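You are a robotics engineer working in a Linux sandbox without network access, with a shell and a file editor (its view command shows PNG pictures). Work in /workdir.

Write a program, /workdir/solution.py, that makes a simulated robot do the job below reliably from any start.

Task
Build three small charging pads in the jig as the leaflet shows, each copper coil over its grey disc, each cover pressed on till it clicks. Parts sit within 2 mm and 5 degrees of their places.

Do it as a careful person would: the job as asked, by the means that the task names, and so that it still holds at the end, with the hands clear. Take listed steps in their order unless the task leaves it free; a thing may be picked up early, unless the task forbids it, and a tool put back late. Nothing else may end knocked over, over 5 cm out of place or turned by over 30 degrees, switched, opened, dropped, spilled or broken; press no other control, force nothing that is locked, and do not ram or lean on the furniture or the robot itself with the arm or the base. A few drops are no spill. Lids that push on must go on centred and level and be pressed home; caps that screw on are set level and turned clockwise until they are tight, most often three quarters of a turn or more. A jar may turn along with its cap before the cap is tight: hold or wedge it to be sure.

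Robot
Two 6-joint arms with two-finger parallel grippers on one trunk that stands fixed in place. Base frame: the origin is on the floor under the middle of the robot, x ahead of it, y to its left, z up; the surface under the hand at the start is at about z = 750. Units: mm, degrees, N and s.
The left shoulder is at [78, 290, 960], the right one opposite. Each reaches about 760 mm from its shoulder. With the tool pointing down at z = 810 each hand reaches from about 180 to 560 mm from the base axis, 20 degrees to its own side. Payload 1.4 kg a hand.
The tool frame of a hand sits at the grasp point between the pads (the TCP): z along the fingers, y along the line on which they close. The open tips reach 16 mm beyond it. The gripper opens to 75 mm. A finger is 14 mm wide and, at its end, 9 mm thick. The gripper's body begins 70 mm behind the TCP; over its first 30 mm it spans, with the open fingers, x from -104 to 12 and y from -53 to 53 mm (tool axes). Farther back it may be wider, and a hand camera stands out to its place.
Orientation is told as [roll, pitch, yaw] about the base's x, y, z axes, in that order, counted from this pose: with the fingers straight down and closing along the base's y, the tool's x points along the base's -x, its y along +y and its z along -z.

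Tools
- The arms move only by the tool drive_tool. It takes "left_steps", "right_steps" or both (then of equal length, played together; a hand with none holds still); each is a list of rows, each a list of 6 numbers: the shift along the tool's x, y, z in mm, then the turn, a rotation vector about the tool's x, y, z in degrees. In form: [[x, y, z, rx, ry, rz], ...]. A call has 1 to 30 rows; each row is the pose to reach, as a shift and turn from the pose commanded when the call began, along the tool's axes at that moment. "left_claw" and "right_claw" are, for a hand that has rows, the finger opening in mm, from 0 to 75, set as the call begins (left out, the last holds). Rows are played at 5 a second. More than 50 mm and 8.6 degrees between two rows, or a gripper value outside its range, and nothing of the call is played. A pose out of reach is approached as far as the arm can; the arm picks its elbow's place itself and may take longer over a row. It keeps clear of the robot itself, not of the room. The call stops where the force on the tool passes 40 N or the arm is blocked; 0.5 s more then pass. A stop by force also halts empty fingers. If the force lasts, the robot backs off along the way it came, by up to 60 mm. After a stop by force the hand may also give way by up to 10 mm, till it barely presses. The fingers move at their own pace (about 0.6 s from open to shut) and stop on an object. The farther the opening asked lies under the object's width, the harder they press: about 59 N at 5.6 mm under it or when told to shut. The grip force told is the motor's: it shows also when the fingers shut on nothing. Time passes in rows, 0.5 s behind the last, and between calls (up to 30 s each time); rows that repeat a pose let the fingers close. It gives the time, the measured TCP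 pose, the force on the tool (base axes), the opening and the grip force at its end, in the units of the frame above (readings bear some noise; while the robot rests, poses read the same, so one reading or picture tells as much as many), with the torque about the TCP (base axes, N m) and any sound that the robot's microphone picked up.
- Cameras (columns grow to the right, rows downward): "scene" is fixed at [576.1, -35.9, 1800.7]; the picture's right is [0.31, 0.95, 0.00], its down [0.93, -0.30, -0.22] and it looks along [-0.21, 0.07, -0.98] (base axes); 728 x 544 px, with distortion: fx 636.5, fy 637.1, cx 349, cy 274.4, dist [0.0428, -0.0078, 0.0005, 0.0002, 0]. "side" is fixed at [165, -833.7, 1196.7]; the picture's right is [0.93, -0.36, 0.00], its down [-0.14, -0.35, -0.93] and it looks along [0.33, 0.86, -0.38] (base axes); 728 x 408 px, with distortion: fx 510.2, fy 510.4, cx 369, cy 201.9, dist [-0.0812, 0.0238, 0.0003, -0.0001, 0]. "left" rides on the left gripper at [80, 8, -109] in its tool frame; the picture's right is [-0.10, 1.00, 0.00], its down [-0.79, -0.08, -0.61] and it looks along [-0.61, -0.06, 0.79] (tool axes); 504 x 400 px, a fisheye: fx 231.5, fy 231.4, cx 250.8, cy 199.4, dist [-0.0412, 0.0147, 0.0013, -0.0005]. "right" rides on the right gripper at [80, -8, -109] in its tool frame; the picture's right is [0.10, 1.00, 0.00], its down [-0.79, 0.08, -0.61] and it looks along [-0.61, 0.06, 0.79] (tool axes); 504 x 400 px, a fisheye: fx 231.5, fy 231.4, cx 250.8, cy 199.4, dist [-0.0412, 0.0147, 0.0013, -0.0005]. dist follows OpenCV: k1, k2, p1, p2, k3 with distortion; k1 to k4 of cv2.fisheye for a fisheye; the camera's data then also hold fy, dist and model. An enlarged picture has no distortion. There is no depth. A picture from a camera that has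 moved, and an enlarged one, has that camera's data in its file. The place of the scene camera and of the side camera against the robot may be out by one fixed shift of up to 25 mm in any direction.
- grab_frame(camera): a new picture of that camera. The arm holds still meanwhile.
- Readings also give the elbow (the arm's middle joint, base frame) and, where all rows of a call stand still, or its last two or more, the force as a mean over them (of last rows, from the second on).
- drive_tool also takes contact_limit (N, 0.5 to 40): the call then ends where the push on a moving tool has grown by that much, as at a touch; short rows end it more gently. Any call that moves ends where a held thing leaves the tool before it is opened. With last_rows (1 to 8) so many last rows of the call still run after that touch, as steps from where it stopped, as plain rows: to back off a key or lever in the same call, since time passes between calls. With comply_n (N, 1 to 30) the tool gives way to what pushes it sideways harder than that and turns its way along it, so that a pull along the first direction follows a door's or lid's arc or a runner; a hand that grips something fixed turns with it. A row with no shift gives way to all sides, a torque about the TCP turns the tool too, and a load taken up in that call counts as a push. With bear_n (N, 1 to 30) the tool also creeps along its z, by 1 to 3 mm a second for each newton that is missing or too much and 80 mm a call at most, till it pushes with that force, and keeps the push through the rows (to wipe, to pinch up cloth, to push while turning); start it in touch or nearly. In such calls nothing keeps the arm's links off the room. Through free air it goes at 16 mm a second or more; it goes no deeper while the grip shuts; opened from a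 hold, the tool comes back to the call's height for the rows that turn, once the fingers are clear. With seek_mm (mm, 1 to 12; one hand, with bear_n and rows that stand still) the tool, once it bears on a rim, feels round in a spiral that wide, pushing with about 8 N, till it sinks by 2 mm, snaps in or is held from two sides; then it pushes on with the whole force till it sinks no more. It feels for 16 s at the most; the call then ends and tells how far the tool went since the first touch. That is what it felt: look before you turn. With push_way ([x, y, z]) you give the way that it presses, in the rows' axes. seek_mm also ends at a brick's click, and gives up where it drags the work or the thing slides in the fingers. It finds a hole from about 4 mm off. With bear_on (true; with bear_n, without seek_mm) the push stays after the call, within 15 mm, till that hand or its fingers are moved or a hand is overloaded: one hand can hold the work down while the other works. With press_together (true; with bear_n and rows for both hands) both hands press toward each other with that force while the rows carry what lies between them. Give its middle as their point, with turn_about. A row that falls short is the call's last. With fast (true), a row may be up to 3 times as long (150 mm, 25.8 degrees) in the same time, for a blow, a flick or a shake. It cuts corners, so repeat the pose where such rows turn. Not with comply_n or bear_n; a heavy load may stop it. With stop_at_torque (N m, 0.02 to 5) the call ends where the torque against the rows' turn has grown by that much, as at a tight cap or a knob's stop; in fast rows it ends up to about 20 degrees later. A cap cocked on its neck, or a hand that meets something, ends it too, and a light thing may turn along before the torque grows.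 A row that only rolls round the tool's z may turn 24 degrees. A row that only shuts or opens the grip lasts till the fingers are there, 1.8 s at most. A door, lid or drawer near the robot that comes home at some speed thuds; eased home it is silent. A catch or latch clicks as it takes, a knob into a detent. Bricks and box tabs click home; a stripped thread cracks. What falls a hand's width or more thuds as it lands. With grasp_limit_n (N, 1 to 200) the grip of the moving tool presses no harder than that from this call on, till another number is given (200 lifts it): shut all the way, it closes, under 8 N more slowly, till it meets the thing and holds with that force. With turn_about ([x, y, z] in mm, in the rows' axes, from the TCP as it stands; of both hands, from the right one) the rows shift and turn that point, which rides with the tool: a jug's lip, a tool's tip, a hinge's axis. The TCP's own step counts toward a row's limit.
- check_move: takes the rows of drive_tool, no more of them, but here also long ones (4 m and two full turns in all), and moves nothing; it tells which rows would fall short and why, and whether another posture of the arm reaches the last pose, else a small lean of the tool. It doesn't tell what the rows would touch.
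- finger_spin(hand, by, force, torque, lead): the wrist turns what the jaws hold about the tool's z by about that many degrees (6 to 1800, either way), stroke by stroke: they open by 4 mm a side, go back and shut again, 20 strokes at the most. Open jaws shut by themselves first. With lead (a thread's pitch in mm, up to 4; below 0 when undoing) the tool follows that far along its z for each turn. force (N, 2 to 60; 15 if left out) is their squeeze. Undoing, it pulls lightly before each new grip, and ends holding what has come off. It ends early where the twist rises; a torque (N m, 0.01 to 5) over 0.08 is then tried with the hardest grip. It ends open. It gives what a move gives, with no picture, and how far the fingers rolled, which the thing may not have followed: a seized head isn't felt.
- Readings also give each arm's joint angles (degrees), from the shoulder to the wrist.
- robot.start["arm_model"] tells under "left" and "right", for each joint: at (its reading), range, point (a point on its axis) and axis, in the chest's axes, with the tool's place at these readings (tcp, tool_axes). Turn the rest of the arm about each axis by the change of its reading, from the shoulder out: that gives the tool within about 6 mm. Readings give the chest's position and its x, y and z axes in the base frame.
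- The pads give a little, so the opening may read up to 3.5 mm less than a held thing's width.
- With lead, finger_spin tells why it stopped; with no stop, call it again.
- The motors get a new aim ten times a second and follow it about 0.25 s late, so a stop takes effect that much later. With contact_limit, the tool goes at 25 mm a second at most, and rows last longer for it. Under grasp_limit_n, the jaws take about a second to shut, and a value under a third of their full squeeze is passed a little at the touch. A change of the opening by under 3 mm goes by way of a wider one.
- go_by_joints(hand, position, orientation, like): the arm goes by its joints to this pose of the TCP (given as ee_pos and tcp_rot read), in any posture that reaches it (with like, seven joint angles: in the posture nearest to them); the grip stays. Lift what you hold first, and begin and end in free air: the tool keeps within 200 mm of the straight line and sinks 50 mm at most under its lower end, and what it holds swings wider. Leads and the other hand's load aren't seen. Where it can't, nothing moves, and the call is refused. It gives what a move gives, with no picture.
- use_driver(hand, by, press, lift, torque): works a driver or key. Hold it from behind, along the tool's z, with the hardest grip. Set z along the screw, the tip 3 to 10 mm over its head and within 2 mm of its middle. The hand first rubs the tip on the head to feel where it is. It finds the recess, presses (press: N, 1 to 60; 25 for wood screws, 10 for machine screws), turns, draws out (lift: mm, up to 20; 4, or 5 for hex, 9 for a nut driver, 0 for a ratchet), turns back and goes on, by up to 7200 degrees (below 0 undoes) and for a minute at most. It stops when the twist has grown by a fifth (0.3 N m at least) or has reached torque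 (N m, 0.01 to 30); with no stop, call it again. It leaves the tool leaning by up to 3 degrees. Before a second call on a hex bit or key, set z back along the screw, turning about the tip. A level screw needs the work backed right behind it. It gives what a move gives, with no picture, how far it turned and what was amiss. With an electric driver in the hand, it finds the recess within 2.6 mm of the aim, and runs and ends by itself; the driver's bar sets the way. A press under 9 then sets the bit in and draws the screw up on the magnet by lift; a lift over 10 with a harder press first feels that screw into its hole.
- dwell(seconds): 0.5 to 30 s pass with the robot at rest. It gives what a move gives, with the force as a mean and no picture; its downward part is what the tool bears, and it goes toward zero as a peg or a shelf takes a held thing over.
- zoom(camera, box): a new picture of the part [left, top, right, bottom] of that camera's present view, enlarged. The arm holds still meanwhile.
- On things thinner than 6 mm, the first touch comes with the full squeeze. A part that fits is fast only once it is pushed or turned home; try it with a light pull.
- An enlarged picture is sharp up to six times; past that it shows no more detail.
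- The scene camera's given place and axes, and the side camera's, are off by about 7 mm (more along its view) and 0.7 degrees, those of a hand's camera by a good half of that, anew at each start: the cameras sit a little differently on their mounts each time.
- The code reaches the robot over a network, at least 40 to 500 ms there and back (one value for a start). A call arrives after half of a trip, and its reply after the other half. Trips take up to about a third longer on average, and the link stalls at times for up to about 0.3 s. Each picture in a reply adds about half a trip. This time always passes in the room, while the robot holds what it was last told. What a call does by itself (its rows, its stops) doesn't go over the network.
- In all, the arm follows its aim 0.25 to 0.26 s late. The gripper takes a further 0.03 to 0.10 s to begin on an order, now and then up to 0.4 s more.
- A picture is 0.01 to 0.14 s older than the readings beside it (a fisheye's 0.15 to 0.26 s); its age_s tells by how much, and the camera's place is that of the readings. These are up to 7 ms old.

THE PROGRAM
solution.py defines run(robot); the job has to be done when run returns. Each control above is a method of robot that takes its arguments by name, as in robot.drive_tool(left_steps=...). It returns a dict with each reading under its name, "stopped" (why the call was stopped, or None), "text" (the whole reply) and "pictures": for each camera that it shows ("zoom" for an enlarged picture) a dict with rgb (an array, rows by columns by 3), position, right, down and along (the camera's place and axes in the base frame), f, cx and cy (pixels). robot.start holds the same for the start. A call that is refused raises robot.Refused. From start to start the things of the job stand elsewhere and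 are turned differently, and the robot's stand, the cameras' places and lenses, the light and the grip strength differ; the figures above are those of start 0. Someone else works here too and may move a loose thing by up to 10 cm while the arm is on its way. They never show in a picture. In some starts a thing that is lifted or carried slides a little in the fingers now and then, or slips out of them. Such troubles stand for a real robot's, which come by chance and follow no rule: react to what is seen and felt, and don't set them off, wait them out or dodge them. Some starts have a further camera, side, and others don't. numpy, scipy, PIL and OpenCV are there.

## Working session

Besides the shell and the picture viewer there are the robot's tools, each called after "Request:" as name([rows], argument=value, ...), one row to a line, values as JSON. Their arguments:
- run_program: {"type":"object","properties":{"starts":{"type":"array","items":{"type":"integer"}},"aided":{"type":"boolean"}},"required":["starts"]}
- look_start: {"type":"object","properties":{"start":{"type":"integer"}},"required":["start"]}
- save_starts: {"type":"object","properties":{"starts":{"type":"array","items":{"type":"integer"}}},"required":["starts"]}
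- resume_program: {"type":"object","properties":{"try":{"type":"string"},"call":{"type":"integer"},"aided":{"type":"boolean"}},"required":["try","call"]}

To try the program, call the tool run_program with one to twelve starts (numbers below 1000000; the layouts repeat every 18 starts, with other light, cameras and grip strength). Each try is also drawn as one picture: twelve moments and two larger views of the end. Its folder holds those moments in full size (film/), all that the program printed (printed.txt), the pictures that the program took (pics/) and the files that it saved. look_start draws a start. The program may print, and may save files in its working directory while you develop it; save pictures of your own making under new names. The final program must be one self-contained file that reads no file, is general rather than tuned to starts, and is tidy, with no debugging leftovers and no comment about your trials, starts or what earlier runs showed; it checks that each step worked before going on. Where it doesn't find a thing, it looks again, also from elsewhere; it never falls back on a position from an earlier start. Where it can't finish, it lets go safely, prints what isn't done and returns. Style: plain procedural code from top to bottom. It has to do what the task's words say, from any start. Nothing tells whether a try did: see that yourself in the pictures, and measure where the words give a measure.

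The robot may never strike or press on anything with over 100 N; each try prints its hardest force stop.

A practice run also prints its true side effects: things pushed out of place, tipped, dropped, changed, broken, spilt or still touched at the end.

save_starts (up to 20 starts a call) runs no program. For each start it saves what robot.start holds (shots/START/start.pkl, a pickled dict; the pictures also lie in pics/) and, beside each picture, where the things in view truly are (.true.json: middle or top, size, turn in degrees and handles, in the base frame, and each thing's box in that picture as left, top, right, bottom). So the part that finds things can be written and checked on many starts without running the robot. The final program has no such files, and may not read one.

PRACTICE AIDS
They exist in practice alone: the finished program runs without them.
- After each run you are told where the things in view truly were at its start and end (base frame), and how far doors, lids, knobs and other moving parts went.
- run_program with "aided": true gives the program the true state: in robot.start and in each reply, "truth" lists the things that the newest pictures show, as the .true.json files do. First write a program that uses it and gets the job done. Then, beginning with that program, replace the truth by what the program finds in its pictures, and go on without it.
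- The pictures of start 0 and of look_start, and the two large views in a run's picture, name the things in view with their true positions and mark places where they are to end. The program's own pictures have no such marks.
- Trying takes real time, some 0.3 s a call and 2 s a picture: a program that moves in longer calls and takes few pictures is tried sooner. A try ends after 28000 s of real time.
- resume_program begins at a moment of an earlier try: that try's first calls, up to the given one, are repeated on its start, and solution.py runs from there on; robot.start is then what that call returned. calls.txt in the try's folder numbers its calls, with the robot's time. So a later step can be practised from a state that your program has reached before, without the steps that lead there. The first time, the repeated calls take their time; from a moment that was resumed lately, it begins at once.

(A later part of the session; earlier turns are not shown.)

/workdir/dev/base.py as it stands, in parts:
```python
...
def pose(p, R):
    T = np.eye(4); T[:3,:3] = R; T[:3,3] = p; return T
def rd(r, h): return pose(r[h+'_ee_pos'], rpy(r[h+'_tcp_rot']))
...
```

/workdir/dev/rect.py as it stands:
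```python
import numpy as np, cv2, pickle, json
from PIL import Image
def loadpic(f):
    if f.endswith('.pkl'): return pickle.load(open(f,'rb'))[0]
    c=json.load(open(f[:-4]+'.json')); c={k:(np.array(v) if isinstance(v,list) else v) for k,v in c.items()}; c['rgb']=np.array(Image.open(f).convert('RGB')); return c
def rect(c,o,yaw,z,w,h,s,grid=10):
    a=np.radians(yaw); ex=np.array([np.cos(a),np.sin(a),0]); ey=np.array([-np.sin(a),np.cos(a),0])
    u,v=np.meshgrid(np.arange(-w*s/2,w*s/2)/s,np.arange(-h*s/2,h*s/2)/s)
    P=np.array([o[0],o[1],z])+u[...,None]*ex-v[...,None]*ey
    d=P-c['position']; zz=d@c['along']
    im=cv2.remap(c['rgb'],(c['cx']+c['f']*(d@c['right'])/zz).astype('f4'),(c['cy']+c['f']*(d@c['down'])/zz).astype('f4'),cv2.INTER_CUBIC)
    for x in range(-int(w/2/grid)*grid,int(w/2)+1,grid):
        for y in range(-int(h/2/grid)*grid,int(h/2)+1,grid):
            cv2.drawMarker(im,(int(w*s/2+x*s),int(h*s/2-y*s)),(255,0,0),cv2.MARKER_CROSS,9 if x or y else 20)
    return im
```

View /workdir/a.png

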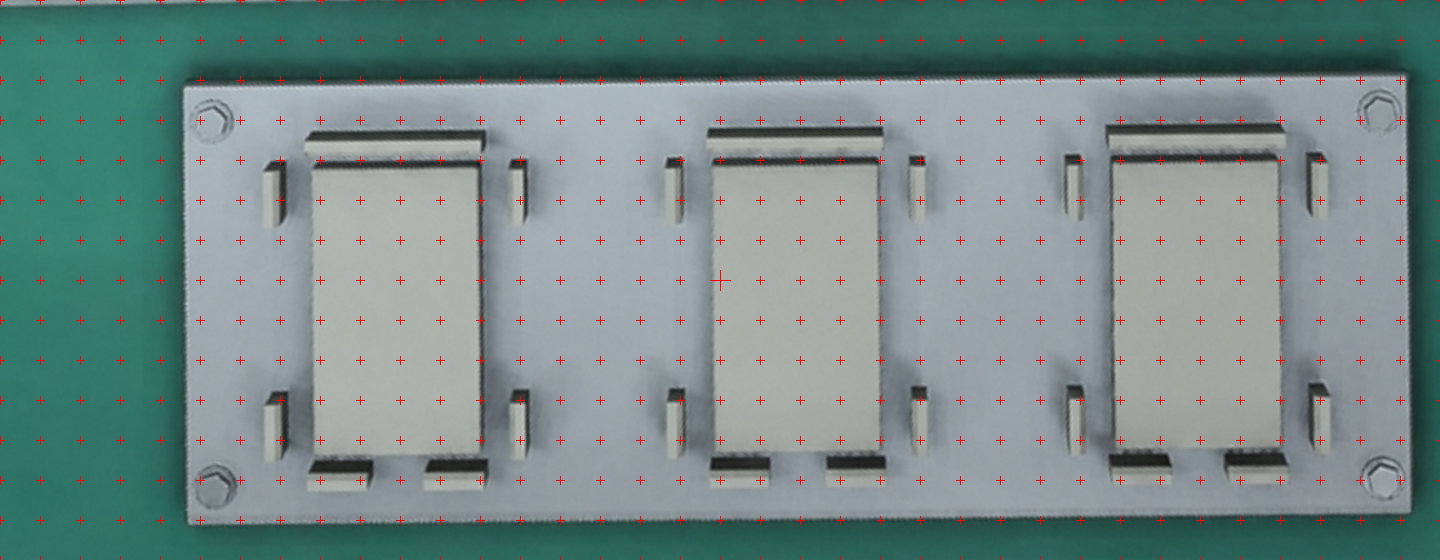

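View /workdir/b.png

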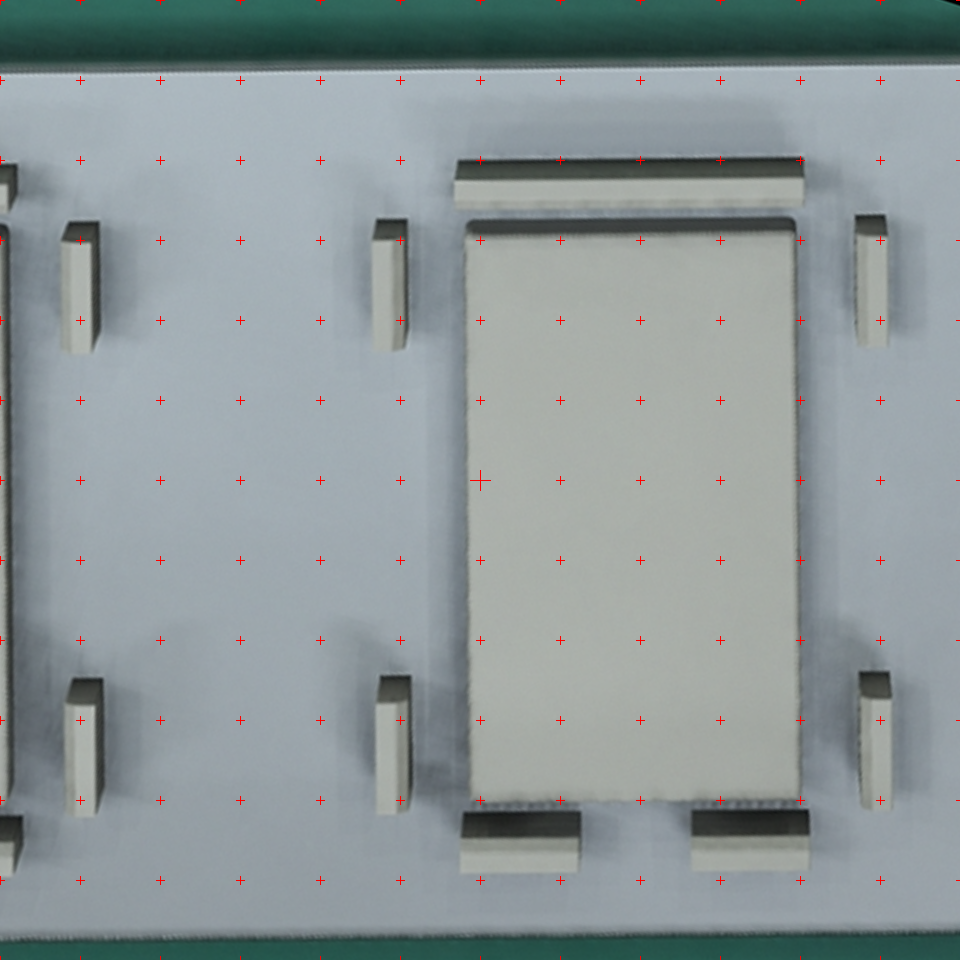

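View /workdir/c.png

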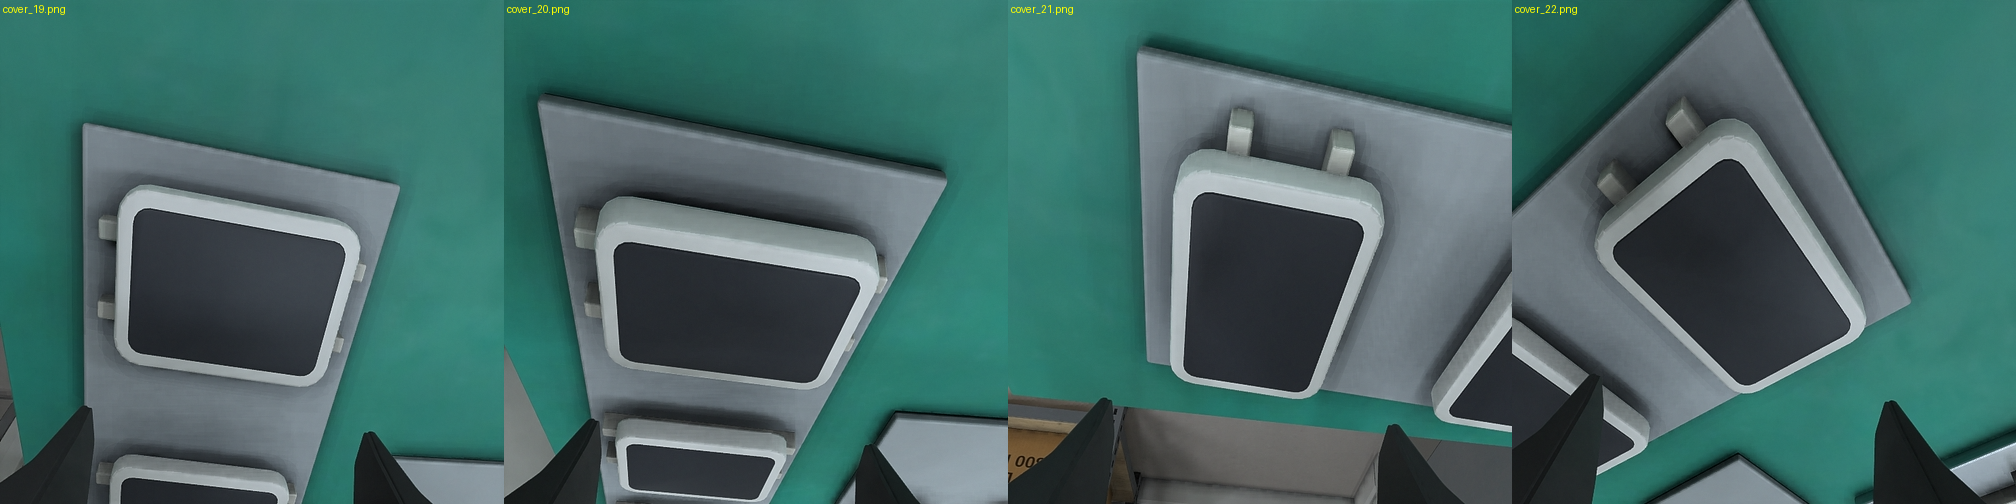

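```bash
cd /workdir/dev; cat > kin.py <<'E'
import numpy as np, pickle
from scipy.spatial.transform import Rotation as Rot
from base import *
IDX=[0,1,3,4,5,6]
def mk(start,h):
    m=start['arm_model'][h]
    o=np.array(start['chest position']); C=np.array(start['chest axes']).T
    return dict(at=np.array(m['at'])[IDX],pt=np.array(m['point'])[IDX]@C.T+o,ax=(lambda a:a/np.linalg.norm(a,axis=1)[:,None])(np.array(m['axis'])[IDX]@C.T),
      T=pose(C@np.array(m['tcp'])+o,Rot.from_matrix(C@np.array(m['tool_axes']).T).as_matrix()),rng=np.array(m['range'])[IDX])
def fk(m,q):
    T=np.eye(4); pts=[];axs=[]
    for i in range(6):
        pts.append(T[:3,:3]@m['pt'][i]+T[:3,3]); axs.append(T[:3,:3]@m['ax'][i])
        R=Rot.from_rotvec(m['ax'][i]*np.radians(q[i]-m['at'][i])).as_matrix()
        T=T@pose(m['pt'][i]-R@m['pt'][i],R)
    T=T@m['T']; axs=np.array(axs)
    J=np.r_[np.cross(axs,T[:3,3]-np.array(pts)).T*np.pi/180,axs.T]
    return T,J
def diff(A,B): return np.r_[B[:3,3]-A[:3,3],Rot.from_matrix(B[:3,:3]@A[:3,:3].T).as_rotvec(degrees=True)]
def ik(m,T,q):
    q=np.array(q,float)
    for _ in range(50):
        A,J=fk(m,q); e=diff(A,T)
        d=np.linalg.solve(J.T@J+1e-4*np.eye(6),J.T@e); q+=d*min(1,15/np.abs(d).max())
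        if np.abs(d).max()<1e-4: break
    return q
E
cat > an1.py <<'E'
from kin import *
np.set_printoptions(precision=2,suppress=True,linewidth=200)
st=pickle.load(open('../shots/0/start.pkl','rb'))
L=pickle.load(open('../runs/004_start0/log.pkl','rb'))
pq={}
for k,h,C,r in L:
    m=mk(st,h); q=np.array(r[h+'_joint angles'])[IDX]
    qc=ik(m,C,q); qm=ik(m,rd(r,h),q)
    print(k,h[0],'fkerr',diff(fk(m,q)[0],rd(r,h))[:3],'q-qc',qm-qc,'dq',np.round(qc-pq.get(h,qc),0),'F',r[h+'_contact_force']); pq[h]=qc
E
python3 an1.py
```

```text
jump r fkerr [-0.27 -0.26 -0.08] q-qc [ 0.29  1.04 -0.65  0.79  0.26  2.29] dq [0. 0. 0. 0. 0. 0.] F [5.4, -1.5, 1.5]
jump l fkerr [ 0.03 -0.33  0.27] q-qc [-0.35 -0.45 -0.66  1.71  0.03  2.45] dq [0. 0. 0. 0. 0. 0.] F [0.2, 0.3, 2.7]
path l fkerr [-0.1  -0.13 -0.05] q-qc [-0.18 -0.74  1.23  1.01  0.03  0.32] dq [ 0.  6. -3. -2.  0.  0.] F [-6.4, 0.2, -1.4]
path l fkerr [0.1  0.01 0.11] q-qc [-0.19 -0.85 -0.72  0.86  0.04  0.31] dq [-0.  1.  2. -3. -0. -0.] F [-0.1, 1.1, 2.1]
path l fkerr [-0.18 -0.18 -0.25] q-qc [ 0.25  0.83 -0.67  2.61  0.55  0.47] dq [ -2. -26.  31. -30.  -3.  -1.] F [4.5, -0.4, 0.4]
path l fkerr [-0.2   0.05 -0.35] q-qc [ 0.13 -0.5  -0.71  0.98  0.32  0.31] dq [-0.  3.  2. -5. -0. -0.] F [0.9, -0.6, 2.9]
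path l fkerr [ 0.21 -0.03  0.17] q-qc [-0.2  -1.05  1.31 -1.75 -0.83 -1.88] dq [  1.   5. -14.  22.  12.  44.] F [-6.7, 0.6, -1.0]
path l fkerr [-0.   -0.07 -0.08] q-qc [-0.19 -0.81 -0.5   0.81 -0.64 -0.46] dq [-0.  2.  2. -5. -0. -0.] F [-0.3, 0.6, 2.2]
path l fkerr [-0.08  0.23 -0.09] q-qc [ 0.23 -0.99  1.02 -1.16  0.8  -1.38] dq [-13.   5. -11.  18.  -9.  29.] F [-5.4, -3.9, 0.9]
path l fkerr [-0.08 -0.15 -0.31] q-qc [ 0.23 -0.62 -0.7   0.82  0.66 -0.28] dq [-0.  2.  2. -3. -0. -0.] F [0.4, -1.0, 3.2]
path l fkerr [-0.37 -0.21 -0.03] q-qc [-0.27  0.95 -0.6  -0.82 -2.22 -1.52] dq [21. -7.  5.  0. 30. 21.] F [4.5, -0.1, -0.9]
path l fkerr [ 0.04 -0.21  0.19] q-qc [-0.18 -0.93 -0.67  1.01 -0.82 -0.35] dq [-0.  2.  2. -5. -0.  0.] F [-0.1, 0.8, 3.5]
path l fkerr [0.13 0.1  0.31] q-qc [ 0.36 -0.91  1.07 -1.6   0.96  2.25] dq [ -14.   -6.    1.   -3.  -54. -158.] F [-5.0, -3.1, -0.4]
path l fkerr [ 0.36  0.21 -0.02] q-qc [ 0.34 -0.85 -0.6   0.79  0.65  0.66] dq [ 0.  3.  2. -5.  0.  0.] F [0.0, -0.3, 3.9]
path l fkerr [ 0.16 -0.48  0.25] q-qc [-0.22 -1.32  0.92 -2.   -1.51 -2.34] dq [ 27.  26. -42.   1.  30.  84.] F [-8.0, 3.2, -0.3]
path l fkerr [-0.16  0.17 -0.15] q-qc [-0.19 -1.32 -0.53  1.04 -0.77 -0.81] dq [-0.  2.  2. -4. -0. -0.] F [0.7, 0.1, 3.9]
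path l fkerr [ 0.09 -0.03 -0.23] q-qc [ 0.    1.51 -0.86 -1.11 -1.31 -1.54] dq [15. -8.  9.  2.  6. 14.] F [6.5, -4.5, -1.4]
path l fkerr [ 0.07 -0.68  0.28] q-qc [ 0.09 -0.24 -0.68  0.9  -0.67 -0.65] dq [-0.  2.  2. -4.  0.  0.] F [4.1, -1.6, 1.2]
path l fkerr [-0.74 -0.37 -0.62] q-qc [ 0.2  -1.7   2.03 -4.46  1.32  0.83] dq [ -6.  32. -62.  53. -12.  -4.] F [-7.3, 3.8, -0.4]
path l fkerr [-0.29 -0.59  0.1 ] q-qc [ 0.2  -1.43 -0.4   0.61  0.69  0.59] dq [-0. -0.  5. -5. -0.  0.] F [-3.9, 1.7, 2.6]
path l fkerr [-0.21 -0.03 -0.32] q-qc [-0.31  1.56 -0.7   1.01  1.06  1.77] dq [  3. -29.  47. -33. -13. -66.] F [8.1, -3.7, -1.2]
path l fkerr [-0.24 -0.49  0.5 ] q-qc [-0.24 -0.01 -0.65  0.85  0.71  0.58] dq [-0.  2.  2. -4. -0. -0.] F [3.9, -2.3, 1.6]
path l fkerr [ 0.01 -0.34 -0.02] q-qc [-0.36  1.55  0.87 -0.97 -0.68 -1.97] dq [ 3. -2. -1. 18. 13. 72.] F [1.2, 0.1, -3.2]
path l fkerr [-0.27 -0.4  -0.25] q-qc [-0.34  1.37  0.9  -0.79 -0.63 -0.75] dq [ 0.  0. -0.  0.  0. -0.] F [0.5, -0.2, -3.5]
path l fkerr [-0.5  -0.27 -0.11] q-qc [-0.32  0.98 -0.72  2.53 -1.88 -0.89] dq [  9. -22.  32. -30.  16.   7.] F [4.4, -3.5, 0.1]
path l fkerr [-0.31  0.11 -0.11] q-qc [-0.28 -0.87 -0.5   0.92 -0.57 -0.37] dq [ 0.  2.  2. -3.  0.  0.] F [0.2, 1.2, 0.7]
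path l fkerr [ 0.19 -0.51  0.45] q-qc [ 0.23 -1.07  1.23 -1.56  0.93  1.95] dq [ -5.   1.  -7.  11. -30. -80.] F [-6.5, 2.8, 0.2]
path l fkerr [-0.09 -0.22 -0.12] q-qc [ 0.26 -0.95 -0.5   0.78  0.7   0.59] dq [ 0.  2.  2. -3.  0.  0.] F [-0.6, -1.2, 2.8]
path l fkerr [-0.12 -0.63 -0.01] q-qc [-0.29 -1.26  1.25 -1.62 -0.98 -1.93] dq [  2.   8. -16.  12.  13.  40.] F [-5.9, 4.9, -0.4]
path l fkerr [ 0.24  0.08 -0.15] q-qc [-0.28 -1.09 -0.29  0.41 -0.66 -0.56] dq [-0.  1.  2. -3. -0. -0.] F [1.0, 0.4, 3.0]
path l fkerr [-0.51 -0.13  0.25] q-qc [ 0.   -0.71  0.63 -1.63 -0.25  1.21] dq [-57. -22.   3.  29.   0. -17.] F [-5.4, -1.8, -1.5]
path r fkerr [ 0.07 -0.2   0.02] q-qc [-0.2  -0.95  1.23  0.82 -0.01 -1.4 ] dq [ 16.  20.  -3. -17.  -0.  16.] F [-6.1, 0.5, -0.1]
path r fkerr [0.01 0.04 0.01] q-qc [-0.19 -1.   -0.43  0.43 -0.07 -0.59] dq [ 0.  1.  2. -3.  0.  0.] F [-1.0, -0.8, 2.6]
path r fkerr [-0.07 -0.33 -0.27] q-qc [ 0.55  1.07 -0.86  1.33  0.89  0.25] dq [ -1. -29.  36. -37.  -2.  -1.] F [5.6, 1.3, 0.0]
path r fkerr [-0.2   0.05  0.09] q-qc [ 0.29 -0.52 -0.45  0.74  0.53  0.26] dq [-0.  3.  2. -6. -0. -0.] F [-0.5, 1.0, 3.5]
path r fkerr [ 0.17 -0.37 -0.27] q-qc [-0.28 -0.9   0.99 -1.53 -0.69 -2.12] dq [  6.  12. -23.  42.  27.  96.] F [-5.4, -1.2, -0.5]
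path r fkerr [-0.27 -0.34 -0.17] q-qc [-0.22 -0.89 -0.22  0.37 -0.78 -0.41] dq [-0.  2.  2. -5. -0. -0.] F [-0.8, -1.6, 3.0]
path r fkerr [ 0.29 -0.51 -0.13] q-qc [ 0.35 -0.73  0.75 -0.97  1.02  1.97] dq [  -6.   -5.    1.   -6.  -36. -140.] F [-6.2, 2.0, -0.2]
path r fkerr [-0.18 -0.19 -0.15] q-qc [ 0.37 -0.78 -0.3   0.52  0.63  0.56] dq [ 0.  2.  2. -5.  0.  0.] F [0.5, 0.5, 2.8]
path r fkerr [ 0.18 -0.14  0.03] q-qc [-0.01 -1.47  1.23 -1.8  -1.13 -1.99] dq [ 17.  24. -39.   0.  17.  60.] F [-6.4, -2.9, -0.7]
path r fkerr [ 0.14 -0.29 -0.  ] q-qc [ 0.02 -1.28 -0.41  0.68 -0.48 -0.44] dq [-0.  2.  2. -4. -0. -0.] F [0.5, -0.3, 2.9]
path r fkerr [-0.17  0.31  0.49] q-qc [-0.33  1.38 -1.14 -0.4   0.75  1.41] dq [ 20. -25.  31.   2. -17. -47.] F [5.5, 3.2, -0.6]
path r fkerr [-0.05 -0.35 -0.13] q-qc [-0.27 -0.28 -0.67  0.78  0.76  0.63] dq [-0.  2.  2. -3. -0. -0.] F [2.8, 0.5, 1.2]
path r fkerr [ 0.07 -0.04  0.26] q-qc [ 0.44 -0.88  0.63 -0.86 -0.67 -1.56] dq [ -4.  17. -29.  28.  12.  64.] F [-7.2, -3.0, -0.3]
path r fkerr [-0.18 -0.34 -0.25] q-qc [ 0.36 -0.83 -0.89  0.86 -0.56 -0.43] dq [-0.  1.  2. -3. -0.  0.] F [-0.1, 0.5, 2.7]
```

```bash
cd /workdir/dev; cat > eng.py <<'E'
import cv2
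import numpy as np
from scipy.spatial import ConvexHull
from scipy.spatial.transform import Rotation as Rot

# ---------------------------------------------------------------- poses

def pose(p=(0, 0, 0), R=None):
    T = np.eye(4)
    T[:3, 3] = p
    if R is not None:
        T[:3, :3] = R
    return T


def turn(v):
    """Rotation matrix of a rotation vector in degrees."""
    return Rot.from_rotvec(np.radians(v)).as_matrix()


def flat(x, y, z, yaw):
    return pose((x, y, z), turn((0, 0, yaw)))


def inv(T):
    return pose(-T[:3, :3].T @ T[:3, 3], T[:3, :3].T)


def apply(T, P):
    return np.asarray(P, float) @ T[:3, :3].T + T[:3, 3]


def gap(A, B):
    """Shift (mm) and turn (degrees) from pose A to pose B, in the axes both are given in."""
    w = Rot.from_matrix(B[:3, :3] @ A[:3, :3].T).as_rotvec(degrees=True)
    return np.r_[B[:3, 3] - A[:3, 3], w]


def nudged(T, d):
    return pose(T[:3, 3] + d[:3], turn(d[3:]) @ T[:3, :3])


def yaw_of(T):
    return np.degrees(np.arctan2(T[1, 0], T[0, 0]))

# ---------------------------------------------------------------- shapes

def ring(r, z, x=0.0, y=0.0, n=32):
    a = np.arange(n) * 2 * np.pi / n
    return np.c_[x + r * np.cos(a), y + r * np.sin(a), np.full(n, z)]


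def rounded(hx, hy, r, z, n=3):
    out = []
    for k, (sx, sy) in enumerate(((1, 1), (-1, 1), (-1, -1), (1, -1))):
        a = (k + np.arange(n + 1) / n) * np.pi / 2
        out.append(np.c_[sx * (hx - r) + r * np.cos(a), sy * (hy - r) + r * np.sin(a), np.full(n + 1, z)])
    return np.vstack(out)


def square(x0, x1, y0, y1, z):
    return np.array([[x0, y0, z], [x1, y0, z], [x1, y1, z], [x0, y1, z]], float)


def solid(*rings, weight=1.0):
    """A convex body through stacked rings of equally many corners: its planes and edges."""
    V = np.array(rings)
    m, n = V.shape[:2]
    side = np.cross(np.roll(V[1:], -1, 1) - V[:-1], V[1:] - np.roll(V[:-1], -1, 1))
    side /= np.linalg.norm(side, axis=2, keepdims=True)
    up = np.tile([0.0, 0, 1], (1, n, 1))
    faces = np.concatenate([-up, side, up])
    edges = [np.concatenate([V, np.roll(V, -1, 1), faces[:-1], faces[1:]], 2).reshape(-1, 12),
             np.concatenate([V[:-1], V[1:], side, np.roll(side, 1, 1)], 2).reshape(-1, 12)]
    planes = np.r_[np.c_[side.reshape(-1, 3), (side * V[:-1]).sum(2).ravel()],
                   [[0, 0, -1, -V[0, 0, 2]], [0, 0, 1, V[-1, 0, 2]]]]
    mid = V.mean((0, 1))
    ball = np.r_[mid, np.linalg.norm(V - mid, axis=2).max()]
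    return dict(edges=np.vstack(edges), planes=planes, ball=ball, weight=weight)


def block(x0, x1, y0, y1, z0, z1, weight=1.0):
    return solid(square(x0, x1, y0, y1, z0), square(x0, x1, y0, y1, z1), weight=weight)


def mark(loop, weight=1.0):
    """An outline on a top face."""
    n = len(loop)
    edges = np.c_[loop, np.roll(loop, -1, 0), np.tile([0, 0, 1, 0, 0, -1], (n, 1))]
    return dict(edges=edges, planes=None, ball=None, weight=weight)


def model(pieces, step=1.5, counts=None):
    E = np.vstack([p['edges'] for p in pieces])
    W = np.concatenate([np.full(len(p['edges']), p['weight']) for p in pieces])
    D = E[:, 3:6] - E[:, :3]
    L = np.linalg.norm(D, axis=1)
    n = np.maximum(1, np.round(L / step).astype(int)) if counts is None else counts
    k = np.repeat(np.arange(len(E)), n)
    t = np.concatenate([(np.arange(i) + 0.5) / i for i in n])
    return dict(P=E[k, :3] + t[:, None] * D[k], D=(D / L[:, None])[k], N1=E[k, 6:9], N2=E[k, 9:12],
                W=(W * np.minimum(1, L / step))[k], counts=n,
                solids=[p for p in pieces if p['planes'] is not None])


def hidden(m, eye, P):
    """Which points P lie behind the model's solids as seen from eye (all in the model's frame)."""
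    V = eye - P
    V /= np.linalg.norm(V, axis=1, keepdims=True)
    out = np.zeros(len(P), bool)
    for s in m['solids']:
        C = s['ball'][:3] - P
        t = (C * V).sum(1)
        near = np.flatnonzero(~out & (t > -s['ball'][3]) & ((C * C).sum(1) - t * t < s['ball'][3] ** 2))
        if len(near):
            n = s['planes'][:, :3]
            room = s['planes'][:, 3] - 0.02 - P[near] @ n.T
            rate = V[near] @ n.T
            t = room / np.where(np.abs(rate) < 1e-9, 1e-9, rate)
            enter = np.where(rate <= -1e-9, t, 0.1).max(1).clip(0.1)
            leave = np.where(rate > -1e-9, t, 1e9).min(1)
            out[near] = enter < leave
    return out

# ---------------------------------------------------------------- pictures

def cam_pose(pic):
    R = Rot.from_matrix(np.array([pic['right'], pic['down'], pic['along']]).T).as_matrix()
    return pose(pic['position'], R)


def pixels(pic, Q):
    """Pixels of points given in the camera's frame."""
    z = np.maximum(Q[..., 2], 1.0)
    return np.stack([pic['cx'] + pic['f'] * Q[..., 0] / z, pic['cy'] + pic['f'] * Q[..., 1] / z], -1)


def sample(img, U):
    U = np.asarray(U, np.float32)
    return cv2.remap(img, U[..., 0].copy(), U[..., 1].copy(), cv2.INTER_LINEAR, borderMode=cv2.BORDER_REPLICATE)


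def slopes(pic):
    if 'slopes' not in pic:
        img = cv2.GaussianBlur(np.sqrt(pic['rgb'].astype(np.float32) + 10) * 20, (0, 0), 0.8)
        pic['slopes'] = cv2.Scharr(img, -1, 1, 0) / 32, cv2.Scharr(img, -1, 0, 1) / 32
    return pic['slopes']


def outline(pic, C, body, others, margin=3):
    """The body's edge points that show from camera pose C: indices, pixels, pixel normals."""
    m = body['model']
    B = inv(C) @ body['T']
    eye = inv(B)[:3, 3]
    V = eye - m['P']
    V /= np.linalg.norm(V, axis=1, keepdims=True)
    f1, f2 = (V * m['N1']).sum(1), (V * m['N2']).sum(1)
    crease = (m['N1'] * m['N2']).sum(1) < 0.8
    Q = apply(B, m['P'])
    U = pixels(pic, Q)
    h, w = pic['rgb'].shape[:2]
    keep = ((f1 * f2 < 0) | (crease & (f1 > 0.08) & (f2 > 0.08))) & (Q[:, 2] > 20) & (m['W'] > 0)
    keep &= (U[:, 0] > margin) & (U[:, 0] < w - 1 - margin) & (U[:, 1] > margin) & (U[:, 1] < h - 1 - margin)
    i = np.flatnonzero(keep)
    for o in others:
        O = inv(o['T'])
        i = i[~hidden(o['model'], apply(O, C[:3, 3]), apply(O @ body['T'], m['P'][i]))]
    T = pixels(pic, Q[i] + 0.1 * m['D'][i] @ B[:3, :3].T) - U[i]
    size = np.linalg.norm(T, axis=1) + 1e-9
    return i, U[i], np.c_[-T[:, 1], T[:, 0]] / size[:, None], size * 10


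def edge_peaks(pic, U, N, reach, keep=4):
    """Offsets along the normals N of the strongest picture edges near U, and their strengths (0 to 1)."""
    gx, gy = slopes(pic)
    s = np.arange(-reach, reach + 1, dtype=np.float32)
    T = np.c_[N[:, 1], -N[:, 0]]
    X = U[:, None] + s[None, :, None] * N[:, None]
    ax = sum(sample(gx, X + k * T[:, None]) for k in (-1.5, 0, 1.5)) / 3
    ay = sum(sample(gy, X + k * T[:, None]) for k in (-1.5, 0, 1.5)) / 3
    g = np.sqrt(((ax * N[:, None, :1] + ay * N[:, None, 1:]) ** 2).mean(2))
    skew = np.sqrt(((ax * T[:, None, :1] + ay * T[:, None, 1:]) ** 2).mean(2))
    a, b, c = g[:, :-2], g[:, 1:-1], g[:, 2:]
    clear = np.maximum(b - 1.5 * skew[:, 1:-1] - 0.5, 0)
    power = np.where((b > a) & (b >= c), clear / (clear + 4), 0)
    at = s[1:-1] + 0.5 * (a - c) / np.minimum(a - 2 * b + c, -1e-6) * (power > 0)
    best = np.argsort(-power * np.exp(-0.3 * (s[1:-1] / reach) ** 2), 1)[:, :keep]
    return np.take_along_axis(at, best, 1), np.take_along_axis(power, best, 1)


def fit(pics, C, cam_sigma, bodies, widths=(6, 3, 1.5, 1)):
    """Moves the camera pose C and the bodies till their edges lie on those in the pictures.

    A body is a dict with model, T (its pose), sigma (how far T may be off: mm and degrees in
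    world axes, 0 for fixed) and held (True if it rides with the camera). Returns the camera
    pose and sets each body's T, seen (length of edges in view) and match (0 to 1).
    """
    C0, n = C, 6 + 6 * len(bodies)
    sigma = np.concatenate([cam_sigma] + [b['sigma'] for b in bodies]).astype(float)
    free = np.flatnonzero(sigma > 0)
    base = [b['T'] for b in bodies]
    x = np.zeros(n)
    for width in widths:
        rows = []
        for k, b in enumerate(bodies):
            for pic in pics if b.get('use', True) else ():
                i, U, N, scale = outline(pic, C, b, bodies)
                if len(i) == 0:
                    continue
                at, power = edge_peaks(pic, U, N, int(2.5 * width + 2))
                P = apply(b['T'], b['model']['P'][i])
                Q = apply(inv(C), P)
                G = np.c_[N, -(N * Q[:, :2]).sum(1) / Q[:, 2]] * (pic['f'] / Q[:, 2:]) @ C[:3, :3].T
                J = np.zeros((len(i), n))
                J[:, 6 + 6 * k:12 + 6 * k] = np.c_[G, np.radians(np.cross(P - b['T'][:3, 3], G))]
                if not b.get('held'):
                    J[:, :6] = -np.c_[G, np.radians(np.cross(P - C[:3, 3], G))]
                weight = b['model']['W'][i] * np.minimum(1, scale / 3)
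                rows.append((J[:, free], at, power, weight, np.full(len(i), k)))
        if not rows:
            break
        J, at, power, weight, owner = (np.concatenate(r) for r in zip(*rows))
        d = np.zeros(len(free))
        for w in np.geomspace(width, max(0.8, width / 2), 6):
            r = at - (J @ d)[:, None]
            pull = power * np.exp(-0.5 * (r / w) ** 2)
            trust = weight * pull.sum(1) / (pull.sum(1) + 0.3) / (3 * w * w)
            aim = (pull * at).sum(1) / (pull.sum(1) + 1e-9)
            H = (J.T * trust) @ J + np.diag(sigma[free] ** -2.0)
            d = np.linalg.solve(H, J.T @ (trust * aim) - x[free] / sigma[free] ** 2)
        x[free] += d
        C = nudged(C0, x[:6])
        hit = (power * np.exp(-0.5 * ((at - (J @ d)[:, None]) / 1.2) ** 2)).max(1)
        for k, b in enumerate(bodies):
            b['T'] = nudged(base[k], x[6 + 6 * k:12 + 6 * k])
            if b.get('held'):
                b['T'] = C @ inv(C0) @ b['T']
            b['seen'] = weight[owner == k].sum()
            b['match'] = (weight * hit)[owner == k].sum() / (b['seen'] + 1e-9)
    return C


def edge_maps(pic, cell):
    """Edge strength by direction (8 of them), on a grid of cell pixels."""
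    gx, gy = slopes(pic)
    xx, xy, yy = (gx * gx).mean(2), (gx * gy).mean(2), (gy * gy).mean(2)
    g = np.maximum(np.sqrt(xx + yy) - 1.5, 0)
    angle = 0.5 * np.arctan2(2 * xy, xx - yy)
    out = []
    for k in range(8):
        a = g / (g + 6) * np.maximum(np.cos(2 * (angle - k * np.pi / 8)), 0) ** 3
        a = cv2.GaussianBlur(cv2.dilate(a.astype(np.float32), np.ones((cell, cell), np.uint8)), (0, 0), 0.5 * cell)
        out.append(a[::cell, ::cell])
    return np.array(out)


def search(pic, C, bodies, degrees, cell=4, count=4):
    """Camera poses near C, best first, from which the bodies' edges fall on the picture's edges."""
    maps = edge_maps(pic, cell)
    reach = int(np.radians(degrees) * pic['f'] * 1.2 / cell) + 1
    pad = reach + 20
    maps = np.pad(maps, ((0, 0), (pad, pad), (pad, pad)), constant_values=maps.mean())
    parts = [(b, outline(pic, C, b, bodies)) for b in bodies if b.get('use', True) and not b.get('held')]
    P = np.vstack([apply(b['T'], b['model']['P'][o[0]]) for b, o in parts])
    if len(P) < 10:
        return [C]
    N = np.vstack([o[2] for b, o in parts])
    W = np.concatenate([b['model']['W'][o[0]] * np.minimum(1, o[3] / 3) for b, o in parts])
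    pick = np.unique(np.searchsorted(np.cumsum(W), np.linspace(0, W.sum() * 0.999, 350)))
    P, bins = P[pick], np.round(np.arctan2(N[pick, 1], N[pick, 0]) * 8 / np.pi).astype(int) % 8
    mid = P[np.argsort(np.linalg.norm(P - C[:3, 3], axis=1))[:len(P) * 2 // 3]].mean(0)
    ray = mid - C[:3, 3]
    far = np.linalg.norm(ray)
    found = []
    for roll in np.array([-0.5, 0, 0.5]) * degrees:
        for closer in np.array([-0.008, 0, 0.008]) * degrees:
            K = nudged(C, np.r_[closer * ray, roll * ray / far])
            U = np.round(pixels(pic, apply(inv(K), P)) / cell).astype(int) + pad - reach
            U = np.clip(U, 0, np.array(maps.shape[:0:-1]) - 2 * reach - 1)
            score = sum(maps[k, v:v + 2 * reach + 1, u:u + 2 * reach + 1] for k, (u, v) in zip(bins, U))
            top = (score == cv2.dilate(score, np.ones((3, 3), np.uint8)))
            for v, u in zip(*np.nonzero(top & (score > 0.85 * score.max()))):
                found.append((score[v, u], u - reach, v - reach, K))
    out, taken = [], []
    for _, u, v, K in sorted(found, key=lambda f: -f[0]):
        if len(out) < count and all(abs(u - a) + abs(v - b) > 1 for a, b in taken):
            taken.append((u, v))
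            q = apply(inv(K), mid)
            shift = K[:3, :3] @ np.array([u, v, 0]) * cell * q[2] / pic['f']
            swing = np.cross(mid + shift - K[:3, 3], mid - K[:3, 3]) / np.linalg.norm(q) ** 2
            out.append(nudged(K, np.r_[-0.5 * shift, 0.5 * np.degrees(swing)]))
    return out
E
cat > dbg.py <<'E'
from eng import *
from rect import loadpic
from PIL import Image
np.set_printoptions(precision=2,suppress=True,linewidth=200)
def draw(pic,C,bodies,s=2,txt=''):
    im=cv2.resize(pic['rgb'],None,fx=s,fy=s,interpolation=cv2.INTER_CUBIC)
    for b in bodies:
        if not b.get('use',True): continue
        i,U,N,_=outline(pic,C,b,bodies)
        for u in (U+0.5)*s-0.5: cv2.circle(im,(int(round(u[0]*16)),int(round(u[1]*16))),12,(255,255,0) if b.get('held') else (255,0,0),-1,cv2.LINE_AA,4)
    if txt: cv2.putText(im,txt,(4,16),0,0.5,(255,255,0),1,cv2.LINE_AA)
    return im
def sheet(ims,out,cols=2):
    w=max(i.shape[1] for i in ims);h=max(i.shape[0] for i in ims)
    W=np.zeros((h*((len(ims)+cols-1)//cols),w*cols,3),np.uint8)
    for k,i in enumerate(ims): W[h*(k//cols):h*(k//cols)+i.shape[0],w*(k%cols):w*(k%cols)+i.shape[1]]=i
    Image.fromarray(W).save(out)
E
cat > geo.py <<'E'
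from dbg import *
def jig(g):
    out=[block(-g['px0'],g['px1'],-g['py'],g['py'],g['z0'],0)]
    for y in (-100,0,100):
        out.append(block(-g['bx'],g['bx'],y-g['by'],y+g['by'],0,g['bz']))
        def wall(x0,x1,y0,y1,side):
            lo=[x0,x1,y0,y1]; hi=list(lo); hi[side]+=g['cw']*(1 if side in(0,2) else -1)
            return solid(square(*lo,0),square(*lo,g['wz']-g['ch']),square(*hi,g['wz']))
        a,b=g['wy'],g['wy']+g['wt']
        for x0,x1 in ((-g['s1'],-g['s0']),(g['s0'],g['s1'])):
            out+= [wall(x0,x1,y+a,y+b,2),wall(x0,x1,y-b,y-a,3)]
        a,b=g['wx'],g['wx']+g['wt']
        out+=[wall(a,b,y-g['e1'],y+g['e1'],0),wall(-b,-a,y+g['e0'],y+g['e1'],1),wall(-b,-a,y-g['e1'],y-g['e0'],1)]
    return out
JG=dict(px0=55,px1=55,py=153,z0=-6,bx=36,by=21,bz=8,cw=1.5,ch=2,wz=14,wy=28.5,wt=3.8,s0=22,s1=36,wx=39.5,e0=7,e1=22)
if __name__=='__main__':
    import glob,time
    m=model(jig(JG),2); ims=[]
    for f in ['scene_jig','jig_12','jig_14','jig_15','jig_17','jig_24','jig_26','jig_27']:
        p=loadpic(f'../runs/004_start0/{f}.pkl'); t=time.time()
        b=dict(model=m,T=flat(341,-15,756,0),sigma=np.zeros(6)); res=[]
        for C in search(p,cam_pose(p),[b],8 if 'scene' not in f else 2.5):
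            C=fit([p],C,[20,20,20,5,5,5],[b],(8,5,3,2,1)); res.append((b['match'],C))
        mt,C=max(res,key=lambda r:r[0]); print(f,np.array([r[0] for r in res]),gap(cam_pose(p),C),time.time()-t)
        ims.append(draw(p,C,[b],1))
    sheet(ims,'../a.png',3)
E
python3 geo.py
```

```text
scene_jig [0.54] [ 4.39  6.23  3.42  0.31  0.14 -0.57] 0.6640799045562744
jig_12 [0.52 0.52 0.39 0.52] [-20.47  -7.47 -13.31  -0.12  -3.78  -1.12] 0.36112165451049805
jig_14 [0.39 0.39 0.38 0.39] [-9.44 -6.74 -2.2  -0.8   0.35 -0.73] 0.3577892780303955
jig_15 [0.54 0.54 0.54 0.46] [-18.18 -14.38  -4.31  -0.52  -3.74  -1.03] 0.549105167388916
jig_17 [0.31 0.51 0.28 0.51] [-18.12 -10.39  -9.47  -0.39  -3.62  -0.97] 0.4258136749267578
jig_24 [0.54 0.54 0.53 0.54] [-10.98  -6.97  -7.08   0.17   2.44   0.05] 0.3748016357421875
jig_26 [0.57 0.56 0.57 0.56] [-6.32 -8.92 -4.22  0.65  1.86 -0.14] 0.3441641330718994
jig_27 [0.62 0.62 0.62 0.62] [-5.56 -8.31 -4.26  0.62  2.01 -0.12] 0.49346327781677246
```

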